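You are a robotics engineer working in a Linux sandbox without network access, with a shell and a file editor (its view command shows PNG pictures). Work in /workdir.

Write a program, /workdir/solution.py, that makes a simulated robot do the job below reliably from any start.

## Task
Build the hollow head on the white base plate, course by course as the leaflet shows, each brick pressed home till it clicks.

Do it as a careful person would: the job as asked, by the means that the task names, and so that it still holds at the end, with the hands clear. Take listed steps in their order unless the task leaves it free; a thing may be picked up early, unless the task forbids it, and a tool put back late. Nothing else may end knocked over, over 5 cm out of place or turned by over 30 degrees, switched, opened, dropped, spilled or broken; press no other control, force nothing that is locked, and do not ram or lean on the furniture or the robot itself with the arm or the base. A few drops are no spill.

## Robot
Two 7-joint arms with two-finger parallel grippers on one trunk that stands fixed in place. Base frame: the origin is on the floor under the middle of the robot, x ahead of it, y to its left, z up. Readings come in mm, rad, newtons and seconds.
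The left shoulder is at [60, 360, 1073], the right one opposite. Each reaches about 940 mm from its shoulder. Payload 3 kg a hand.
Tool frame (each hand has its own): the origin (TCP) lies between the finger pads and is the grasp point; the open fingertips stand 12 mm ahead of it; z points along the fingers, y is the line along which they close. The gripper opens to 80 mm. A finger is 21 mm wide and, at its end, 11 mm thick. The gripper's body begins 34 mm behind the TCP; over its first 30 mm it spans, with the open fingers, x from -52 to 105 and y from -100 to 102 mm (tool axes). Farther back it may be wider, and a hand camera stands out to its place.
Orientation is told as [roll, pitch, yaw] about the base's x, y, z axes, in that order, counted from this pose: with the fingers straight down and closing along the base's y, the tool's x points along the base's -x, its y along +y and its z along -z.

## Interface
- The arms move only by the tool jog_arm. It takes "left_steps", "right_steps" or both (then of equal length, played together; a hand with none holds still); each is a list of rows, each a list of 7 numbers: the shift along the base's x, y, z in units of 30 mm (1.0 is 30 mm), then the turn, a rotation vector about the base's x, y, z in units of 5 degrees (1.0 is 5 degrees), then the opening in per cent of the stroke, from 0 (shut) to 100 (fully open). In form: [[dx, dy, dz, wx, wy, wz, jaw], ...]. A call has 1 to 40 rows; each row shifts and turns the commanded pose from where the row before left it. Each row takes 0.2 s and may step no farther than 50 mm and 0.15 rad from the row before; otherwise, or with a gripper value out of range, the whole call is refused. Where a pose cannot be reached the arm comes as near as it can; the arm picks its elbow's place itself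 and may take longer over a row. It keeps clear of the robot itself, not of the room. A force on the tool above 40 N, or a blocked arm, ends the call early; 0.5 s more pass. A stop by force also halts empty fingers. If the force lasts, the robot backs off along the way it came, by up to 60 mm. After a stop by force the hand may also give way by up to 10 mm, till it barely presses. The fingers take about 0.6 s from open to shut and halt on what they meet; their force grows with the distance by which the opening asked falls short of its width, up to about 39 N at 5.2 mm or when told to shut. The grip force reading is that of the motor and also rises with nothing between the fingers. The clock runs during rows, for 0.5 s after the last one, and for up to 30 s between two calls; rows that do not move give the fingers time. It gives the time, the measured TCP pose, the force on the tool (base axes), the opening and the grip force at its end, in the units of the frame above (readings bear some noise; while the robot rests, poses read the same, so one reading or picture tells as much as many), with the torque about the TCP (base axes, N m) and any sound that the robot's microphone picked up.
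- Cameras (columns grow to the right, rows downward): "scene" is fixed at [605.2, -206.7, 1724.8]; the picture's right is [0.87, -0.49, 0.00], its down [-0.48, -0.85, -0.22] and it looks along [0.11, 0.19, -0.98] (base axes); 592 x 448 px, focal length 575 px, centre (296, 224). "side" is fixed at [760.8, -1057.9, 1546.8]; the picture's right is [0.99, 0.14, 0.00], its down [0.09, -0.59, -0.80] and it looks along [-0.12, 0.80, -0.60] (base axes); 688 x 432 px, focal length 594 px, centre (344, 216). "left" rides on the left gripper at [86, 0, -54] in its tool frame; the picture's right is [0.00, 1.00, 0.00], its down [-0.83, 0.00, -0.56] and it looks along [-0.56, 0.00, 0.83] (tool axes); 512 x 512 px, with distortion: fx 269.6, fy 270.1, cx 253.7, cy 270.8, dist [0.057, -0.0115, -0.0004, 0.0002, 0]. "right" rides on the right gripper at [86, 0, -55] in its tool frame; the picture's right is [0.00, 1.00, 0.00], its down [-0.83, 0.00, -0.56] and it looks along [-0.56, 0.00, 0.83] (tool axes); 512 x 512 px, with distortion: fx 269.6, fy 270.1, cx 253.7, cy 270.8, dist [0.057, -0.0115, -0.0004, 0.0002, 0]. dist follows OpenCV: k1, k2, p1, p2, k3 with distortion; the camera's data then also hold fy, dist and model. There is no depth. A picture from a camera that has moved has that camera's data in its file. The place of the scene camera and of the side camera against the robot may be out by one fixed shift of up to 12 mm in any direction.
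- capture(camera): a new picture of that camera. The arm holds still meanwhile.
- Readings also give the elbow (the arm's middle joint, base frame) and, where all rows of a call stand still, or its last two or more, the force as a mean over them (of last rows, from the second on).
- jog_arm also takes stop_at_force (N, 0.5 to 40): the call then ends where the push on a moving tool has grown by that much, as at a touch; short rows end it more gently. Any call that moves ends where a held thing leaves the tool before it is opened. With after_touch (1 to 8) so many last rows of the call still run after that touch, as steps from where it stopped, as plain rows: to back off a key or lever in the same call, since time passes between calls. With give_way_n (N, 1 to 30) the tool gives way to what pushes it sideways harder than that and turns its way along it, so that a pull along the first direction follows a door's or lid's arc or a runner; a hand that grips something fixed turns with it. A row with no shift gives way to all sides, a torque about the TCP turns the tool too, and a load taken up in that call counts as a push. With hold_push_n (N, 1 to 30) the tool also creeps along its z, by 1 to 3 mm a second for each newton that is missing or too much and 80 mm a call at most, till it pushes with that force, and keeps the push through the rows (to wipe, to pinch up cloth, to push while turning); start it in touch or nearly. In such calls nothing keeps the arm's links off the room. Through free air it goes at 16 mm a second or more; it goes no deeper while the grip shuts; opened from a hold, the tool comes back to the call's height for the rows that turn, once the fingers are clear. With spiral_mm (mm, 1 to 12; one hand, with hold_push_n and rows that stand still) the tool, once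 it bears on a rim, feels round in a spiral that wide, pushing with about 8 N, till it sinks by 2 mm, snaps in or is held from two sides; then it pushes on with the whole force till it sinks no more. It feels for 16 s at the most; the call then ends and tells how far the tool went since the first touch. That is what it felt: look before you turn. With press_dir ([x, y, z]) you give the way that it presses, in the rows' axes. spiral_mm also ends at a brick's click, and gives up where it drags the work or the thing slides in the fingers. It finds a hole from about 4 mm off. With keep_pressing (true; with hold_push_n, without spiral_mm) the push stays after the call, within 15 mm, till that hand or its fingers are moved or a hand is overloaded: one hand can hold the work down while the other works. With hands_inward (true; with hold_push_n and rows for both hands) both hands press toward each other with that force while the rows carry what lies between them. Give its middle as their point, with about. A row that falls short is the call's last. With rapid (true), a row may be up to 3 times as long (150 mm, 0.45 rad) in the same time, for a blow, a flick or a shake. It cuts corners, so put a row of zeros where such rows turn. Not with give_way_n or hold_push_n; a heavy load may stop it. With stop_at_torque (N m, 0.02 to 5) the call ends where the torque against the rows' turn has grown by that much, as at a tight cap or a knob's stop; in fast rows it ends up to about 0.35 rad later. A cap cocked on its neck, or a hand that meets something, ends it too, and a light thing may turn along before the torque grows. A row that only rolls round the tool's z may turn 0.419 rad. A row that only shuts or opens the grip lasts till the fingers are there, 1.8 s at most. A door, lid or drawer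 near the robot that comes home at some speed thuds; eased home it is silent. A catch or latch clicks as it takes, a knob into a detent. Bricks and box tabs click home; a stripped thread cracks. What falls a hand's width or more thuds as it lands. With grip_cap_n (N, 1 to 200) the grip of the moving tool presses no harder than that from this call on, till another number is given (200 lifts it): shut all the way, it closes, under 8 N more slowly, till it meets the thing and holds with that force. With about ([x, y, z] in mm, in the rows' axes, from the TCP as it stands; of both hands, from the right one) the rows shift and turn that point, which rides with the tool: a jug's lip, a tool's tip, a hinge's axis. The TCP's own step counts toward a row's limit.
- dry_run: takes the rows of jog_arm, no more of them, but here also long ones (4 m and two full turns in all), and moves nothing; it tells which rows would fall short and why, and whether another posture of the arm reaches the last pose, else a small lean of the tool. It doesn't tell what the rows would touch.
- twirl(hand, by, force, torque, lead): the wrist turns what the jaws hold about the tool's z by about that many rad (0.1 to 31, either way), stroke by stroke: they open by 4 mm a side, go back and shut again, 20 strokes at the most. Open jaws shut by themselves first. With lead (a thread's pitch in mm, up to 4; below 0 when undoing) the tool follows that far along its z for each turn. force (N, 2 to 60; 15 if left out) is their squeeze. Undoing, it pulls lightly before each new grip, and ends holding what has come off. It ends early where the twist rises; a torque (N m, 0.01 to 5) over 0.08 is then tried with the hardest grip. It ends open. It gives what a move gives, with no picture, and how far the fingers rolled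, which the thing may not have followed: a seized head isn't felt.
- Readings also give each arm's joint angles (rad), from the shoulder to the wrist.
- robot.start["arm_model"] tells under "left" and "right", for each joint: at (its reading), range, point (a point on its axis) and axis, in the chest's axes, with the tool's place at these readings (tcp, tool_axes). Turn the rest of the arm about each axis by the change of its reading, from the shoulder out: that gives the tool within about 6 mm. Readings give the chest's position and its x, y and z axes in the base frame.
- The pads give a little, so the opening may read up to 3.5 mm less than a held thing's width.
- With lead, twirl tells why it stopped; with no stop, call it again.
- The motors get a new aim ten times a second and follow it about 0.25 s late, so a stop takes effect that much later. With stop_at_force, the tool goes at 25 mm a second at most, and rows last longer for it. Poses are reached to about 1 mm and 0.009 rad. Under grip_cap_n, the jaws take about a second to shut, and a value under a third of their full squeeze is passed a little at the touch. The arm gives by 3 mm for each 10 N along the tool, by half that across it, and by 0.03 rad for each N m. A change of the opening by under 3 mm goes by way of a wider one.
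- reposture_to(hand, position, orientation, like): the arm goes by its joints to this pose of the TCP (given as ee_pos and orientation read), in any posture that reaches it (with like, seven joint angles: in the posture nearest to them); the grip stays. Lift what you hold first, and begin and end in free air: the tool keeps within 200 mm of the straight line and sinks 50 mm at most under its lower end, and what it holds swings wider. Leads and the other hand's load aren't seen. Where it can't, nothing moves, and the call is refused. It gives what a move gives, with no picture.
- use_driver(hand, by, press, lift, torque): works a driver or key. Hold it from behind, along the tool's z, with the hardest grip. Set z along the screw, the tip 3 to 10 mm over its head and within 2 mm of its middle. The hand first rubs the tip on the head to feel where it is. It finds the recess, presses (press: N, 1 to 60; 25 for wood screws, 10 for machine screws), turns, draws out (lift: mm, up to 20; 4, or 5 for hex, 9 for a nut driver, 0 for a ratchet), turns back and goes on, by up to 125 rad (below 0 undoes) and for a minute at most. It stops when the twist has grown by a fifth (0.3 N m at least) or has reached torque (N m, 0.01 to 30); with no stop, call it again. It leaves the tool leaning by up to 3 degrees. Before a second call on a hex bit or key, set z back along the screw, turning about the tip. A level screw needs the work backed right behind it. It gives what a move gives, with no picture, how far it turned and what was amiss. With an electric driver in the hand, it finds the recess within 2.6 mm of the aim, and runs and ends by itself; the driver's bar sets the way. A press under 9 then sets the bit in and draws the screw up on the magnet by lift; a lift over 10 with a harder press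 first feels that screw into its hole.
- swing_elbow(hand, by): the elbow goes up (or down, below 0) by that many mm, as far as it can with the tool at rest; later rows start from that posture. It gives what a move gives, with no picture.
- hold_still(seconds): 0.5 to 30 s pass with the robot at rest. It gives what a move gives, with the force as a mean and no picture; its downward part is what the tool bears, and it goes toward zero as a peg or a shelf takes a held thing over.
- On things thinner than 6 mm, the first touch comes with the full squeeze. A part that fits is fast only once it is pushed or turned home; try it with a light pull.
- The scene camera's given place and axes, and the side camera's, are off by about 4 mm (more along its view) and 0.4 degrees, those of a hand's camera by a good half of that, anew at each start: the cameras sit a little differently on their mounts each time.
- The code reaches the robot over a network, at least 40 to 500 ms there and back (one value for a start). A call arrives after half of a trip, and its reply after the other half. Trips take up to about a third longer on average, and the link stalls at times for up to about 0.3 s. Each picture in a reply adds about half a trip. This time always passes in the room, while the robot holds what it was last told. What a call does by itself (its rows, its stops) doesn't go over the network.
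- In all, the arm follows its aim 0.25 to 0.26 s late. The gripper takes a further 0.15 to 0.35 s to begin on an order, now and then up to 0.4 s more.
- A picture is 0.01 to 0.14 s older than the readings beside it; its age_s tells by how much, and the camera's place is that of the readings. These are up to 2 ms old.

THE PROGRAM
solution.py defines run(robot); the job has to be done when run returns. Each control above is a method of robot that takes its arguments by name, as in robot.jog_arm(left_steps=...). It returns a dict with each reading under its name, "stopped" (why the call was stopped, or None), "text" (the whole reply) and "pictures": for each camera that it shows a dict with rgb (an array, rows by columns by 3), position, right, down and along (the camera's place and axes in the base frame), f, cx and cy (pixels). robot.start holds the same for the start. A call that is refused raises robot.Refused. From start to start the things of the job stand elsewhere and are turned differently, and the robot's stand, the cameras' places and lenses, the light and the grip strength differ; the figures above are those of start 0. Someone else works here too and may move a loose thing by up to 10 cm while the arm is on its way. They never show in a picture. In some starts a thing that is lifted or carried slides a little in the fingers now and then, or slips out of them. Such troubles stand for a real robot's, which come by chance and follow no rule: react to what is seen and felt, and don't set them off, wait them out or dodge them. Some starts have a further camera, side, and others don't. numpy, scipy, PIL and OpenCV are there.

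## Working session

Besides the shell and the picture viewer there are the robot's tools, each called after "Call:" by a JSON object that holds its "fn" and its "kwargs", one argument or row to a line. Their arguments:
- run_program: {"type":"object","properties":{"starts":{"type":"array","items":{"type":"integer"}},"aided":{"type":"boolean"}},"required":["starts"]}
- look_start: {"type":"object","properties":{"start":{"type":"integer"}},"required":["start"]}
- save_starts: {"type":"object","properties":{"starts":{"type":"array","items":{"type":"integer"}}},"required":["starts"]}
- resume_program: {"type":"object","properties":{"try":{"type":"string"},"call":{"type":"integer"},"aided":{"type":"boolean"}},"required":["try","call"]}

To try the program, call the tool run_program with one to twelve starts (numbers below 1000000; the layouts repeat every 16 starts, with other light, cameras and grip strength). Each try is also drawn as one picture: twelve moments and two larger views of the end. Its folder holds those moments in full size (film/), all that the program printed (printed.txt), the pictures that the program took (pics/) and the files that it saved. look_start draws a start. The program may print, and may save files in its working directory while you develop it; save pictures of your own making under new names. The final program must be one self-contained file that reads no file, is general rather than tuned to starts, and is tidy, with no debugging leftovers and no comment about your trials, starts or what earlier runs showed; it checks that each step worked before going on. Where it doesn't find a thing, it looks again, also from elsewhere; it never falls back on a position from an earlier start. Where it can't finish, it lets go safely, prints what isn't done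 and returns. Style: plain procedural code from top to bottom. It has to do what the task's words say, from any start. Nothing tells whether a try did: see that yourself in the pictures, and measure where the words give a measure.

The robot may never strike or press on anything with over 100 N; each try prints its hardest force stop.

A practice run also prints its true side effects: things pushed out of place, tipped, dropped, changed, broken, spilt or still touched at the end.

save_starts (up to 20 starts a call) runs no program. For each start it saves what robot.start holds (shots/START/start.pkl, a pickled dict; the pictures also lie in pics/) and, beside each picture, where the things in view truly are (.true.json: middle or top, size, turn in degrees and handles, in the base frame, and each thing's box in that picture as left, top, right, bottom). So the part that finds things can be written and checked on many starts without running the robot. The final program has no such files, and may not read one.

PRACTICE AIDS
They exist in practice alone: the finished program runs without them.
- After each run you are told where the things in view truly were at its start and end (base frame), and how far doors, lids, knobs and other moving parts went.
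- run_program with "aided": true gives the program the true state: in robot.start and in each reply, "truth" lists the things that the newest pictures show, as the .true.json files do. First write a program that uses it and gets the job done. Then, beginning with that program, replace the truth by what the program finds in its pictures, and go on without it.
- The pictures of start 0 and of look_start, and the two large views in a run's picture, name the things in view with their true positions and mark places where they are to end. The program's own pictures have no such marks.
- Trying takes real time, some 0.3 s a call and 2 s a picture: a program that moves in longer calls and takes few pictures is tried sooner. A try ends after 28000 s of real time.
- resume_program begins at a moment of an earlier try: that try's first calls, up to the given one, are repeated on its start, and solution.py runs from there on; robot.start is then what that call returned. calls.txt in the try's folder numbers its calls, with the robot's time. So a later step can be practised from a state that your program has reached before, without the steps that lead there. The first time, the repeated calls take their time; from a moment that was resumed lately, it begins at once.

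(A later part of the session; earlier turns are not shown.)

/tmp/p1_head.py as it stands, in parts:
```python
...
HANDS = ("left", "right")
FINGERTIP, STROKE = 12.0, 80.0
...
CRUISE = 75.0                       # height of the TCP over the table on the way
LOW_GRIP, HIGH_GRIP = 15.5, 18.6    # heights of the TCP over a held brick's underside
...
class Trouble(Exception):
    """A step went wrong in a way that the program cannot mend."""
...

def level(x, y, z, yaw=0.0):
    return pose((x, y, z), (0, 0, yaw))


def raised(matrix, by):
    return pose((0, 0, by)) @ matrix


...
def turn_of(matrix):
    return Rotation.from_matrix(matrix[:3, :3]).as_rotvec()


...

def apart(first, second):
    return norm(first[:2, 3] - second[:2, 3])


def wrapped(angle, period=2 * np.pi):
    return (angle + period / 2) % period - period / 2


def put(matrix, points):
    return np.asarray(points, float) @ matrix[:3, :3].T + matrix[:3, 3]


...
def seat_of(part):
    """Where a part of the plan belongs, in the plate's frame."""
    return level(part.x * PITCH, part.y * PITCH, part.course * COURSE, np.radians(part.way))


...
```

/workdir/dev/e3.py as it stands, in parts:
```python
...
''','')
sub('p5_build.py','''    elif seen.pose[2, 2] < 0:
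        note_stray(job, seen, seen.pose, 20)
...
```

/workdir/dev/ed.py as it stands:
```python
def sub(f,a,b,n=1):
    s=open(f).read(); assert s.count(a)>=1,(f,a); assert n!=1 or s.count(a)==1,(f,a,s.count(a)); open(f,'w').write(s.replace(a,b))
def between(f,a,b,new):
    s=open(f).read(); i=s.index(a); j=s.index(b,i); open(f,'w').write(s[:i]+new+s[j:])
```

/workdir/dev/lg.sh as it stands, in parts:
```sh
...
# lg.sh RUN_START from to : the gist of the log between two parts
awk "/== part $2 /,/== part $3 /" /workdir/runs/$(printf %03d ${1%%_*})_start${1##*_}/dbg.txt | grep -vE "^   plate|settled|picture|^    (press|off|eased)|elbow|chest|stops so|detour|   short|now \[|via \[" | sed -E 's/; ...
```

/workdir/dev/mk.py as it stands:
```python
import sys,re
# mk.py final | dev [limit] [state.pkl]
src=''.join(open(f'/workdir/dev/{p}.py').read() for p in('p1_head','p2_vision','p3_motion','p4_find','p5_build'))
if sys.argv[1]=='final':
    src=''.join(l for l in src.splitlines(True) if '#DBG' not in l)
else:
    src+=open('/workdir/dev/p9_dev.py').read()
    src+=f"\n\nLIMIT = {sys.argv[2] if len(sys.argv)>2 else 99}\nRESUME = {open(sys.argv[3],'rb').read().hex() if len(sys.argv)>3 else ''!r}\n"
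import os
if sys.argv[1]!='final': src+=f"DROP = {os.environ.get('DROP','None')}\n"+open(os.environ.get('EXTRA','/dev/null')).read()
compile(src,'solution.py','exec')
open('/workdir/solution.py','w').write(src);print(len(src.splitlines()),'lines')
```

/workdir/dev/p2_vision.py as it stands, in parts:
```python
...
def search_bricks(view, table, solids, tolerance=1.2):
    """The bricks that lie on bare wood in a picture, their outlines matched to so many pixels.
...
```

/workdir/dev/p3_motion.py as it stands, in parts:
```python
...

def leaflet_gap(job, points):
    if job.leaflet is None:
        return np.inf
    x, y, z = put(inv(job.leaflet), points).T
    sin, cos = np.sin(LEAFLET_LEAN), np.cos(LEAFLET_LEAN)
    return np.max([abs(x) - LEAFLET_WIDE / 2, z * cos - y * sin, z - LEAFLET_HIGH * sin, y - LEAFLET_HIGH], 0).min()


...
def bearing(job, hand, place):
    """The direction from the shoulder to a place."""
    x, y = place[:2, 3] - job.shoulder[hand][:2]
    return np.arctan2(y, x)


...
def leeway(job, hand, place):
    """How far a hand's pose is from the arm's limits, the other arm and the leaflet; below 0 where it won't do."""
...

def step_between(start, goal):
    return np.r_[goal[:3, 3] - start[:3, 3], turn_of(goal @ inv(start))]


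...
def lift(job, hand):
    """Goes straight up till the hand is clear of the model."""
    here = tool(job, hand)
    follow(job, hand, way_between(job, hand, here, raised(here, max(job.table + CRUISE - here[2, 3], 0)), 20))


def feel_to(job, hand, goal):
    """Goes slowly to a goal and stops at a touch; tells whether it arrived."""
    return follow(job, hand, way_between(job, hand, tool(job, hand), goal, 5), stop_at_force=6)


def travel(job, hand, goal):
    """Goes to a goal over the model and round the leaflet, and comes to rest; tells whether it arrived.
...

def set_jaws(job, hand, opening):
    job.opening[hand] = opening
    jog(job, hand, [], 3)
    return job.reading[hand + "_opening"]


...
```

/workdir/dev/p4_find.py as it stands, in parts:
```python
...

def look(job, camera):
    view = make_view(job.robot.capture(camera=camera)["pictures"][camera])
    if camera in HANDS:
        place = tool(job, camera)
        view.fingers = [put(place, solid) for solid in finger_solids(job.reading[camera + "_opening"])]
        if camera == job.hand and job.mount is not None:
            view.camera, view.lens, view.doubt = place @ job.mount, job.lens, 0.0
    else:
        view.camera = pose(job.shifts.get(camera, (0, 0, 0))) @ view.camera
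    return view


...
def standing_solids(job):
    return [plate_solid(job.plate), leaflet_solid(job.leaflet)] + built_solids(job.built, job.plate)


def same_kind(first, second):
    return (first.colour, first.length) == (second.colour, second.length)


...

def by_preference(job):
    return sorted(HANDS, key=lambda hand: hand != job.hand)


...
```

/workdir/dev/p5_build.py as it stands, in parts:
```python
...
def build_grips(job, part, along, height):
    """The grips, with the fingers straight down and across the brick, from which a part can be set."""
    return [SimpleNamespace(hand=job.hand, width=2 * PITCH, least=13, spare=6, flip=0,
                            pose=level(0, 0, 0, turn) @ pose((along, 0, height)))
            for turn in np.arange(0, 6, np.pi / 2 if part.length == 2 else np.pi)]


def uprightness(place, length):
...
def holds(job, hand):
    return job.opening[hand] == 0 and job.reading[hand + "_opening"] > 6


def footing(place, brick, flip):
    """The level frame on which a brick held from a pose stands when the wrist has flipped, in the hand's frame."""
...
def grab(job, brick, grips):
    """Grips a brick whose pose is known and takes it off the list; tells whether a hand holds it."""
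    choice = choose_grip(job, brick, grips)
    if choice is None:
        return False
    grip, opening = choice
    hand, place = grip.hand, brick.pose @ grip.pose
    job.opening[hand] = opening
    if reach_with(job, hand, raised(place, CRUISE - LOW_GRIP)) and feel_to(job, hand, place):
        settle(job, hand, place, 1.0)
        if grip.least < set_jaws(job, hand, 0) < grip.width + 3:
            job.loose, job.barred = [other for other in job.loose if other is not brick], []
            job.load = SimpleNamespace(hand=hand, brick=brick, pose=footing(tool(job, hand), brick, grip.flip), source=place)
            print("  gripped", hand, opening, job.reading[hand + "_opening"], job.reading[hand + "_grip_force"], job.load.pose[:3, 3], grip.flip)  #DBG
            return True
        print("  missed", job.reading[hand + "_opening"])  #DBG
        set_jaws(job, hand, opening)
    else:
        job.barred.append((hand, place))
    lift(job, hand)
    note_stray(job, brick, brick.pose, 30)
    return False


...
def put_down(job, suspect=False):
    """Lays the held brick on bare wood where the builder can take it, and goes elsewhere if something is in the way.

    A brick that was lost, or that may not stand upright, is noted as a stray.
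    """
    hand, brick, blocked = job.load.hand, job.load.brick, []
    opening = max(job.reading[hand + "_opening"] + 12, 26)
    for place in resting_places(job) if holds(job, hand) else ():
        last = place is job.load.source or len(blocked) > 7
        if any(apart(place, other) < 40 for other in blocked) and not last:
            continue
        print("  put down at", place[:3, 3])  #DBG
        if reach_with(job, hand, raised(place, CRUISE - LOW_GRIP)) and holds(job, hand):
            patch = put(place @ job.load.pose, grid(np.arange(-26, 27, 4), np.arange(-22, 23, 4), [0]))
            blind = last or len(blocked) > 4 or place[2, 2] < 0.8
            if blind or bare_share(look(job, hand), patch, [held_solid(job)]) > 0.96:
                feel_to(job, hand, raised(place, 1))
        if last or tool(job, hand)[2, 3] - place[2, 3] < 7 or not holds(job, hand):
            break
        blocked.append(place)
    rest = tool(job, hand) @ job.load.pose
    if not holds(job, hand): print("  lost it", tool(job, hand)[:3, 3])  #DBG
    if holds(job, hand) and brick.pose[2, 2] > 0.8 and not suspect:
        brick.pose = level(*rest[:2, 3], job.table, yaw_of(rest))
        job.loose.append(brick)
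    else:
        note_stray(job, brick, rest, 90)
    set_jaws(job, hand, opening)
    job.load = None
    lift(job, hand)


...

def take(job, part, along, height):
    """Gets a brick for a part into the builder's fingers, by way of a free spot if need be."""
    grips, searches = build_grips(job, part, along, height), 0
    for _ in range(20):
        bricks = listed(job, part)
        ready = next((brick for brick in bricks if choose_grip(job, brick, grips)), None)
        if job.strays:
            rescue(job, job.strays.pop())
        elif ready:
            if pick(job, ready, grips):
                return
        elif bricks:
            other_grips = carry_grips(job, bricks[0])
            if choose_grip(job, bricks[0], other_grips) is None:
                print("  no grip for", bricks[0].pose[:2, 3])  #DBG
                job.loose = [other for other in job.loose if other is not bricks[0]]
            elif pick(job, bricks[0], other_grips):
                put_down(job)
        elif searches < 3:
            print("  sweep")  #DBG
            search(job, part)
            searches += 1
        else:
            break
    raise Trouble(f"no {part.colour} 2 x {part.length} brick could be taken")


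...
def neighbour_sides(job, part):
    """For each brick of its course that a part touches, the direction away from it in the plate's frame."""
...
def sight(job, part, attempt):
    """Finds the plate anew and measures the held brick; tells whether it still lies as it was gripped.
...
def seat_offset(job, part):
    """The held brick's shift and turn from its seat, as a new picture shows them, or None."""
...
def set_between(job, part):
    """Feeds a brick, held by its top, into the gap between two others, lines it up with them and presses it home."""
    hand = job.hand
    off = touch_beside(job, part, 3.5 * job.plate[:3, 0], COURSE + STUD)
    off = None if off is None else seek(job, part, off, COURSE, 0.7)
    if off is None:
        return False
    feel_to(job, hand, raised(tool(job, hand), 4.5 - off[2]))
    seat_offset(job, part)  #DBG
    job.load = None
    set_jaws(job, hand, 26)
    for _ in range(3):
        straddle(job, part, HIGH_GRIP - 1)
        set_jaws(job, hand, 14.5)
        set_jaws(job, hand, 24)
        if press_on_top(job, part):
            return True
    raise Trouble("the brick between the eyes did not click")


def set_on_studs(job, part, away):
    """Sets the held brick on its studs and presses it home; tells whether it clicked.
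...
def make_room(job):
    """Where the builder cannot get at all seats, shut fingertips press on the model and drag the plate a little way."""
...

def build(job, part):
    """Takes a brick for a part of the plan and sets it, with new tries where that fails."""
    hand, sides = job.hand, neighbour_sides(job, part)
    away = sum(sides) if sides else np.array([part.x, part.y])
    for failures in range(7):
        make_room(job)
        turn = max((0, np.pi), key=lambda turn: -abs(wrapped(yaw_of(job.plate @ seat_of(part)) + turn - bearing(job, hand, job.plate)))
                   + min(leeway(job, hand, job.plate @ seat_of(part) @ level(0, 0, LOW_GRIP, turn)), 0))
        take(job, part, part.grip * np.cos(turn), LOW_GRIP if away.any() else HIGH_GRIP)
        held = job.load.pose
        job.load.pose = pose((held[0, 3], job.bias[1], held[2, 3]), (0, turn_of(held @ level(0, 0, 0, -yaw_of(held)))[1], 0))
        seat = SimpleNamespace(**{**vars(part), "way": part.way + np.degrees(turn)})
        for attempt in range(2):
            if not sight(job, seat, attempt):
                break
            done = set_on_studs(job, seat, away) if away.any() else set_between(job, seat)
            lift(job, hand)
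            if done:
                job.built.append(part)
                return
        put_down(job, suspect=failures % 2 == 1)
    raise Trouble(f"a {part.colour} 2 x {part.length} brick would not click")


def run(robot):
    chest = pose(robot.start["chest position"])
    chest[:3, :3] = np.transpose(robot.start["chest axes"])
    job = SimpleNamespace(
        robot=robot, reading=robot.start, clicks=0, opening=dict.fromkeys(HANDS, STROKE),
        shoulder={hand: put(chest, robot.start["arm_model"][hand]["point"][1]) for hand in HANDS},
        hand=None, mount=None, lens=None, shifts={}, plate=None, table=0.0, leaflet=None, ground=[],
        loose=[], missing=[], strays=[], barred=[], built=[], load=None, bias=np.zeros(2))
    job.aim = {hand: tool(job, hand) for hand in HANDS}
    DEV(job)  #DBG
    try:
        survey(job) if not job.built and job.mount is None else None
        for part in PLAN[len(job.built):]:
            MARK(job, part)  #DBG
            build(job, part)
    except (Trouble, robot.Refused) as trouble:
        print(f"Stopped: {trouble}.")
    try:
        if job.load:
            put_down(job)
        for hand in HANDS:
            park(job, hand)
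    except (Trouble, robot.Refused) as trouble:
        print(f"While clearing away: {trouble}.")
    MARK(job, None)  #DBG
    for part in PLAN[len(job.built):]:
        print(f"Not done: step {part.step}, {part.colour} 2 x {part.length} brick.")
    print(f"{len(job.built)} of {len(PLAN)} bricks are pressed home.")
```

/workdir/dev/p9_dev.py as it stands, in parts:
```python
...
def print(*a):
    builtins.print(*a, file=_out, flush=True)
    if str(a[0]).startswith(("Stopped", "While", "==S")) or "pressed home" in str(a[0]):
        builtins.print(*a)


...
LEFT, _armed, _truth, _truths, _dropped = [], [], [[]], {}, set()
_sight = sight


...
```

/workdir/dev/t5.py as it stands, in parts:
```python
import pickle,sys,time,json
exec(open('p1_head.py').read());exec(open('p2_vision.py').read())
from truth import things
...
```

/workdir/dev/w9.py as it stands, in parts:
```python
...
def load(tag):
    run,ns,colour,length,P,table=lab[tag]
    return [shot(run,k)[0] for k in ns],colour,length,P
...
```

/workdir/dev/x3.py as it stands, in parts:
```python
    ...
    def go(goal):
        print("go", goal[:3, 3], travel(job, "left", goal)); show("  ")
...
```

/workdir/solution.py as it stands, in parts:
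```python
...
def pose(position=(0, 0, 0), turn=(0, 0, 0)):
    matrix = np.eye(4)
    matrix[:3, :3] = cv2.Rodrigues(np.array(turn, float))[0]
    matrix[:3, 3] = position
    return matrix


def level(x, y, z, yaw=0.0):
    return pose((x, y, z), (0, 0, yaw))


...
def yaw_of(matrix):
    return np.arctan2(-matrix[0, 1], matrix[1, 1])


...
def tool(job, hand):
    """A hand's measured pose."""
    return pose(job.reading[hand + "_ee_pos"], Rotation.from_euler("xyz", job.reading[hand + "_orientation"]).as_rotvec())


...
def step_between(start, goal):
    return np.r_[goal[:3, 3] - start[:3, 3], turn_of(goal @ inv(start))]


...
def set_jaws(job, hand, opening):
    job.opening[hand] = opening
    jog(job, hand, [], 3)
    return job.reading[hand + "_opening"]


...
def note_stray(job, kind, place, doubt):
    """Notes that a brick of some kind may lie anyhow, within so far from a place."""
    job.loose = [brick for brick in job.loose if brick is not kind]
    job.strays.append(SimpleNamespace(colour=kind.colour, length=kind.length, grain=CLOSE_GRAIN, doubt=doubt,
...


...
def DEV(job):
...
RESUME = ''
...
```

```bash
cd /workdir/dev; for f in $(grep -l "held thing left" ../runs/0[1-3]*/dbg.txt); do echo "== $f" | cut -c11-24; grep -vE "^   plate|settled|picture|^    (press|off|eased)|elbow|chest" $f | grep -B3 -A3 "held thing left" | grep -E "seen|held thing|lost it|stray fit|put down|^--" | sed -E 's/; the commanded.*//; s/ +/ /g; s/stopped in row/row/; s/\((left|right) hand\).*//' | cut -c1-110 | tr '\n' '|' ; echo; done | cut -c1-700
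```

```text
/021_start7/db
 ! row 14 | lost it|
/021_start8/db
 seen black 4 [455.85 89.02] 84.8 0.5| ! row 15 | lost it|
/021_start9/db
 seen black 4 [737.45 -11.98] 32.2 0.25| ! row 17 | lost it| seen black 4 [839.22 -96.87] 10.5 0.2|
/022_start18/d
 put down at [548.62 106.16 756.01]| seen black 6 [748.61 12.95] 43.5 0.32| ! row 12 | lost it [731.4 46.1 813.4]| stray fit [739.17 22.23 745.81] [ 9.7 -0.06 29.58] cover 734.6968562439519 gap -0.31628959140994084|
/023_start27/d
 stray fit [579.1 50.44 758.62] [ 0.27 -23.88 -106.31] cover 349.899941817224 gap -0.0074013489220987605| put down at [515.55 123.94 772.91]| ! row 12 | lost it [515.1 123.9 771.3]| stray fit [512.25 138.59 743.33] [ -0.49 -0. 107.63] cover 642.2751919147222 gap -1.164725752356503|
/027_start100/
 seen black 4 [695.64 15.16] 120.8 0.31| ! row 9 | lost it [589.9 47.2 812.3]| stray fit [502.22 124.76 747.85] [ 0.07 -2.54 30.12] cover -0.10670601062989624 gap -5.30476429041749|
/027_start103/
 seen black 4 [ 705.6 -133.66] 131.2 0.35| ! row 11 | lost it [662.6 -68.7 814.1]|--| seen black 4 [411.3 150.89] 111.0 0.4| ! row 22 | lost it [560. -1.4 815.1]| stray fit [522.03 38.77 749.96] [-0.13 -0.37 18.05] cover 332.3941701460632 gap -0.1157801296524894|
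/027_start106/
 seen black 2 [438.15 194.52] 44.2 0.44| ! row 14 | lost it [545.9 4.1 814.2]| stray fit [588.68 -89.56 761.94] [ 4.86 19.07 128.96] cover 39.74712793870032 gap 0.003644948148211924|
/028_start104/
 seen black 4 [ 803.8 -265.72] 170.2 0.22| ! row 13 | lost it [ 683. -104.7 814.2]| stray fit [650.47 -55.83 763.82] [ 72.98 60.89 -142.9 ] cover 25.70733313536194 gap -0.004096974707204382|
/030_start103/
 seen yellow 4 [624. 80.77] 145.5 0.43| ! row 8 | lost it [536.6 -18.1 816.2]| stray fit [537.53 -17.83 749.47] [ 0.37 0.31 -44.17] cover 482.1310941993353 gap -0.28643222975456406|--| put down at [622.46 79.89 755.69]| seen yellow 4 [622.55 80.02] 137.2 0.45| ! row 9 | lost it [590.6 -33.3 811.6]| stray fit [ 484.56 -147.28 757.67] [ 46.41 -46.89 62.67] cover -12.201854628916374 gap -0.022141056466239206|--| seen black 6 [514.03 278.36] 165.0 0.38| put down at [502.34 259.41 756.7 ]| ! row 12 | lost it [502.5 259.3 815.5]| stray fit [505.9 233.86 744.98] [ -1.05 0.49 150.71] cover 858.2660042537502 gap -0.08305451463581903| put down at [503.01 234.72 755.98]| ! row 7 | lost it [502.7 234.1 
/031_start101/
 put down at [418.12 78.29 760.75]| put down at [406.72 144.39 760.75]| put down at [498.96 83.06 760.75]| ! row 7 | lost it [500.2 82.9 793.7]| stray fit [520.02 82.05 747.46] [ 10.6 7.17 172.62] cover 329.7|
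/031_start103/
 put down at [440.61 243.45 779.99]| ! row 9 | lost it [441.8 242.9 801.9]| stray fit [420.91 255.14 745.95] [ 6.06 -0.99 -122.2 ] cover 650.0|
/033_start101/
 seen yellow 3 [632.28 123.73] 45.0 0.38| ! row 18 | lost it [563.9 -70.6 814.7]| stray fit [565.48 2.74 752.19] [ -4.18 -85.8 169.62] cover 419.5|
/033_start103/
 ! row 2 | lost it [536. -20.6 814.8]| stray fit [531.38 -17.17 750.19] [ -1.48 -1.04 -42.43] cover 503.6|
/033_start106/
 put down at [394.83 153.35 760.7 ]| ! row 8 | lost it [433.7 187.1 817.8]| stray fit [480.13 232.06 745.57] [ 0.25 -1.57 133.86] cover 255.0|--| seen black 6 [511.96 184.74] 51.0 0.41| ! row 9 | lost it [568.8 83.4 816.1]| stray fit [659.98 174.22 745.32] [ 0. 0. -32.96] cover 0.0|
```

```bash
cd /workdir/dev; cat > e4.py <<'E'
exec(open('ed.py').read())
sub('p5_build.py','''    A brick that was lost, or that may not stand upright, is noted as a stray.
''','''    A brick that may not stand upright is noted as a stray, and so is a lost one, some way back where it fell.
''')
between('p5_build.py','''    if not holds(job, hand): print("  lost it"''','''    set_jaws(job, hand, opening)
    job.load = None''','''    if not holds(job, hand):
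        print("  lost it", tool(job, hand)[:3, 3])  #DBG
        back = step_between(rest, job.load.source)[:2]
        note_stray(job, brick, pose((*back * 55 / max(norm(back), 110), 0)) @ rest, 90)
    elif suspect or brick.pose[2, 2] < 0.8:
        note_stray(job, brick, rest, 90)
    else:
        brick.pose = level(*rest[:2, 3], job.table, yaw_of(rest))
        job.loose.append(brick)
''')
sub('p5_build.py','''    seat_offset(job, part)  #DBG
''','')
sub('p5_build.py','''        survey(job) if not job.built and job.mount is None else None
''','''        survey(job)
''')
sub('p9_dev.py','''_sight = sight
''','''_sight, _survey = sight, survey


def survey(job):
    if not RESUME:
        _survey(job)
''')
E
python3 e4.py; python3 mk.py final; awk 'length>120 {print FILENAME":"FNR": "length}' ../solution.py | wc -l; for f in p[1-5]*.py; do grep -nv "#DBG" $f | awk -v f=$f '{l=$0; sub(/^[0-9]+:/,"",l); if (length(l)>120) print f":"$0}'; done
cat > lint.py <<'E'
import ast,builtins,re
src=open('/workdir/solution.py').read();t=ast.parse(src)
top={n.name for n in t.body if isinstance(n,(ast.FunctionDef,ast.ClassDef))}
for n in t.body:
    if isinstance(n,ast.Assign): top|={x.id for x in ast.walk(n) if isinstance(x,ast.Name) and isinstance(x.ctx,ast.Store)}
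    if isinstance(n,(ast.Import,ast.ImportFrom)): top|={a.asname or a.name for a in n.names}
loads=[x.id for x in ast.walk(t) if isinstance(x,ast.Name) and isinstance(x.ctx,ast.Load)]
print('unused top',[n for n in top if n not in loads])
for f in t.body:
    if isinstance(f,ast.FunctionDef):
        st={x.id for x in ast.walk(f) if isinstance(x,ast.Name) and isinstance(x.ctx,ast.Store)}|{a.arg for x in ast.walk(f) if isinstance(x,ast.arguments) for a in x.args+([x.kwarg] if x.kwarg else [])}|{x.name for x in ast.walk(f) if isinstance(x,(ast.FunctionDef,ast.ExceptHandler)) and x is not f}
        ld={x.id for x in ast.walk(f) if isinstance(x,ast.Name) and isinstance(x.ctx,ast.Load)}
        un=[n for n in st-ld if n not in('_',None)];ud=[n for n in ld-st-top if not hasattr(builtins,n)];sh=[n for n in st&top]
        if un or ud or sh: print(f.name,'unused',un,'undefined',ud,'shadows',sh)
print('no doc',[f.name for f in t.body if isinstance(f,ast.FunctionDef) and not ast.get_docstring(f)])
print('attrs set once',[a for a in set(re.findall(r'job\.(\w+)',src)) if len(re.findall(r'job\.'+a+r'\b',src))<2])
E
python3 lint.py
```

```text
1565 lines
11
p2_vision.py:249:    return (cv2.fillConvexPoly(np.zeros((high, wide), np.float32), hull - (x, y), 1) * image[y:y + high, x:x + wide]).sum()
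p3_motion.py:94:    return pose(job.reading[hand + "_ee_pos"], Rotation.from_euler("xyz", job.reading[hand + "_orientation"]).as_rotvec())
p4_find.py:32:    seen = [brick for brick in search_bricks(view, job.table, standing_solids(job)) if apart(brick.pose, job.plate) < 600]
p4_find.py:114:    for ahead, height, turn, tilt in ((30, 110, 0, 0), (20, 80, 0, -20), (50, 72, -40, 0), (0, 35, -80, 0), (20, 80, -80, 20),
p4_find.py:160:    return sorted((brick for brick in job.loose if same_kind(brick, part)), key=lambda brick: apart(brick.pose, job.plate))
p5_build.py:40:            grips.append((cost, SimpleNamespace(hand=hand, width=2 * y.max() + 22 * abs(np.sin(askew)), least=7, spare=0,
p5_build.py:85:            job.load = SimpleNamespace(hand=hand, brick=brick, pose=footing(tool(job, hand), brick, grip.flip), source=place)
p5_build.py:299:    if not travel(job, hand, raised(goal, job.table + CRUISE - goal[2, 3])) or not feel_to(job, hand, raised(goal, 2.5)):
p5_build.py:435:        return min(spare, 25) + 3 * min(spare - 5, 0) + 0.5 * min(room, 15) - 0.2 * norm(shift) - 20 * (norm(shift) > 45)
p5_build.py:469:        turn = max((0, np.pi), key=lambda turn: -abs(wrapped(yaw_of(job.plate @ seat_of(part)) + turn - bearing(job, hand, job.plate)))
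p5_build.py:473:        job.load.pose = pose((held[0, 3], job.bias[1], held[2, 3]), (0, turn_of(held @ level(0, 0, 0, -yaw_of(held)))[1], 0))
unused top ['run']
grid unused [] undefined ['axes'] shadows []
no doc ['pose', 'level', 'raised', 'twist', 'turn_of', 'yaw_of', 'apart', 'wrapped', 'put', 'box', 'grid', 'brick_half', 'built_solids', 'plate_solid', 'leaflet_solid', 'finger_solids', 'project', 'sharp_edges', 'thing_gaps', 'leaflet_gap', 'other_hand', 'force', 'stepped', 'step_between', 'set_jaws', 'look', 'standing_solids', 'same_kind', 'by_preference', 'holds', 'held_solid', 'run']
attrs set once []
```

```bash
cd /workdir/dev; cat > e5.py <<'E'
exec(open('ed.py').read())
sub('p2_vision.py','''    return (cv2.fillConvexPoly(np.zeros((high, wide), np.float32), hull - (x, y), 1) * image[y:y + high, x:x + wide]).sum()
''','''    inside = cv2.fillConvexPoly(np.zeros((high, wide), np.float32), hull - (x, y), 1)
    return (inside * image[y:y + high, x:x + wide]).sum()
''')
sub('p3_motion.py','''    return pose(job.reading[hand + "_ee_pos"], Rotation.from_euler("xyz", job.reading[hand + "_orientation"]).as_rotvec())
''','''    turn = Rotation.from_euler("xyz", job.reading[hand + "_orientation"]).as_rotvec()
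    return pose(job.reading[hand + "_ee_pos"], turn)
''')
sub('p4_find.py','''    seen = [brick for brick in search_bricks(view, job.table, standing_solids(job)) if apart(brick.pose, job.plate) < 600]
''','''    seen = search_bricks(view, job.table, standing_solids(job))
    seen = [brick for brick in seen if apart(brick.pose, job.plate) < 600]
''')
sub('p4_find.py','''    for ahead, height, turn, tilt in ((30, 110, 0, 0), (20, 80, 0, -20), (50, 72, -40, 0), (0, 35, -80, 0), (20, 80, -80, 20),
                                      (20, 80, 0, 20), (0, 35, 20, 0), (50, 72, 80, 0), (20, 80, 80, -20)):
''','''    for ahead, height, turn, tilt in ((30, 110, 0, 0), (20, 80, 0, -20), (50, 72, -40, 0),
                                      (0, 35, -80, 0), (20, 80, -80, 20), (20, 80, 0, 20),
                                      (0, 35, 20, 0), (50, 72, 80, 0), (20, 80, 80, -20)):
''')
sub('p4_find.py','''    return sorted((brick for brick in job.loose if same_kind(brick, part)), key=lambda brick: apart(brick.pose, job.plate))
''','''    bricks = [brick for brick in job.loose if same_kind(brick, part)]
    return sorted(bricks, key=lambda brick: apart(brick.pose, job.plate))
''')
sub('p5_build.py','''            grips.append((cost, SimpleNamespace(hand=hand, width=2 * y.max() + 22 * abs(np.sin(askew)), least=7, spare=0,
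                                                flip=np.radians(flip), pose=inv(brick.pose) @ place)))
''','''            grips.append((cost, SimpleNamespace(hand=hand, width=2 * y.max() + 22 * abs(np.sin(askew)), least=7,
                                                spare=0, flip=np.radians(flip), pose=inv(brick.pose) @ place)))
''')
sub('p5_build.py','''            job.load = SimpleNamespace(hand=hand, brick=brick, pose=footing(tool(job, hand), brick, grip.flip), source=place)
''','''            held = footing(tool(job, hand), brick, grip.flip)
            job.load = SimpleNamespace(hand=hand, brick=brick, pose=held, source=place)
''')
sub('p5_build.py','''    if not travel(job, hand, raised(goal, job.table + CRUISE - goal[2, 3])) or not feel_to(job, hand, raised(goal, 2.5)):
''','''    above = raised(goal, job.table + CRUISE - goal[2, 3])
    if not travel(job, hand, above) or not feel_to(job, hand, raised(goal, 2.5)):
''')
sub('p5_build.py','''        return min(spare, 25) + 3 * min(spare - 5, 0) + 0.5 * min(room, 15) - 0.2 * norm(shift) - 20 * (norm(shift) > 45)
''','''        cost = 0.2 * norm(shift) + 20 * (norm(shift) > 45)
        return min(spare, 25) + 3 * min(spare - 5, 0) + 0.5 * min(room, 15) - cost
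''')
between('p5_build.py','def build(job, part):','def run(','''def easier_way(job, part):
    """The part as it is or turned half round, whichever the builder's wrist sets more easily, and that turn."""
    def ease(turn):
        place = job.plate @ seat_of(part) @ level(0, 0, LOW_GRIP, turn)
        return min(leeway(job, job.hand, place), 0) - abs(wrapped(yaw_of(place) - bearing(job, job.hand, job.plate)))

    turn = max((0, np.pi), key=ease)
    return SimpleNamespace(**{**vars(part), "way": part.way + np.degrees(turn), "grip": part.grip * np.cos(turn)})


def build(job, planned):
    """Takes a brick for a part of the plan and sets it, with new tries where that fails."""
    sides = neighbour_sides(job, planned)
    away = sum(sides) if sides else np.array([planned.x, planned.y])
    for failures in range(7):
        make_room(job)
        part = easier_way(job, planned)
        take(job, part, LOW_GRIP if away.any() else HIGH_GRIP)
        held = job.load.pose
        tilt = turn_of(held @ level(0, 0, 0, -yaw_of(held)))[1]
        job.load.pose = pose((held[0, 3], job.bias[1], held[2, 3]), (0, tilt, 0))  # the fingers have squared it
        for attempt in range(2):
            if not sight(job, part, attempt):
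                break
            done = set_on_studs(job, part, away) if away.any() else set_between(job, part)
            lift(job, job.hand)
            if done:
                job.built.append(planned)
                return
        put_down(job, suspect=failures % 2 == 1)
    raise Trouble(f"a {planned.colour} 2 x {planned.length} brick would not click")


''')
sub('p5_build.py','''    """The part as it is or turned half round, whichever the builder's wrist sets more easily, and that turn."""''','''    """A part as it is planned or turned half round, whichever the builder's wrist sets more easily."""''')
sub('p5_build.py','def take(job, part, along, height):','def take(job, part, height):')
sub('p5_build.py','grips, searches = build_grips(job, part, along, height), 0','grips, searches = build_grips(job, part, part.grip, height), 0')
between('p5_build.py','def run(robot):','    DEV(job)','''# ---------------------------------------------------------------- the job

def new_job(robot):
    """All that the program knows of the robot and the table."""
    chest = pose(robot.start["chest position"])
    chest[:3, :3] = np.transpose(robot.start["chest axes"])
    job = SimpleNamespace(
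        robot=robot, reading=robot.start, clicks=0, opening=dict.fromkeys(HANDS, STROKE),
        shoulder={hand: put(chest, robot.start["arm_model"][hand]["point"][1]) for hand in HANDS},
        hand=None, mount=None, lens=None,   # the builder, and its camera's place on it and lens
        shifts={},                          # how far each fixed camera is out
        plate=None, leaflet=None, table=0.0,
        ground=[],                          # the outline of the known part of the table
        loose=[],                           # bricks seen upright on the table
        missing=[],                         # bricks that a closer look did not find
        strays=[],                          # bricks that may lie anyhow near some place
        barred=[],                          # poses that a hand failed to reach
        built=[],                           # the parts of the plan that have clicked
        load=None,                          # the held brick and its pose in the hand
        bias=np.zeros(2))                   # how far held bricks lay from where they seemed to, as clicks showed
    job.aim = {hand: tool(job, hand) for hand in HANDS}
    return job


def run(robot):
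    job = new_job(robot)
''')
sub('p5_build.py','''    """The grips, with the fingers straight down and across the brick, from which a part can be set."""
''','''    """The grips, with the fingers straight down and across the brick, from which a part can be set.

    A grip has a hand, a pose in the brick's frame, the width that it spans and the least that counts as
    a hold, the leeway that it needs to spare, and the flip of the wrist before the brick is let go.
    """
''')
sub('p4_find.py','''def look(job, camera):
''','''def look(job, camera):
    """A new picture, with what is known by now of its camera."""
''')
sub('p4_find.py','''def by_preference(job):
''','''def by_preference(job):
    """The hands, the builder first."""
''')
sub('p3_motion.py','''def set_jaws(job, hand, opening):
''','''def set_jaws(job, hand, opening):
    """Opens or shuts the fingers; gives the opening that they reach."""
''')
sub('p3_motion.py','''def step_between(start, goal):
''','''def step_between(start, goal):
    """The shift and the rotation vector that take one pose to another."""
''')
sub('p3_motion.py','''def leaflet_gap(job, points):
''','''def leaflet_gap(job, points):
    """The least distance of some points from the leaflet on its stand."""
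''')
sub('p1_head.py','''def level(x, y, z, yaw=0.0):
''','''def level(x, y, z, yaw=0.0):
    """A pose with its z straight up."""
''')
sub('p1_head.py','''def apart(first, second):
''','''def apart(first, second):
    """The distance between two poses, seen from above."""
''')
sub('p1_head.py','''def put(matrix, points):
''','''def put(matrix, points):
    """Points moved by a pose."""
''')
E
python3 e5.py; python3 mk.py final; python3 lint.py | head -3;  awk 'length>120' ../solution.py; python3 mk.py dev
```

```text
1611 lines
unused top ['run']
grid unused [] undefined ['axes'] shadows []
no doc ['pose', 'raised', 'twist', 'turn_of', 'yaw_of', 'wrapped', 'box', 'grid', 'brick_half', 'built_solids', 'plate_solid', 'leaflet_solid', 'finger_solids', 'project', 'sharp_edges', 'thing_gaps', 'other_hand', 'force', 'stepped', 'standing_solids', 'same_kind', 'holds', 'held_solid', 'run']
1764 lines
```

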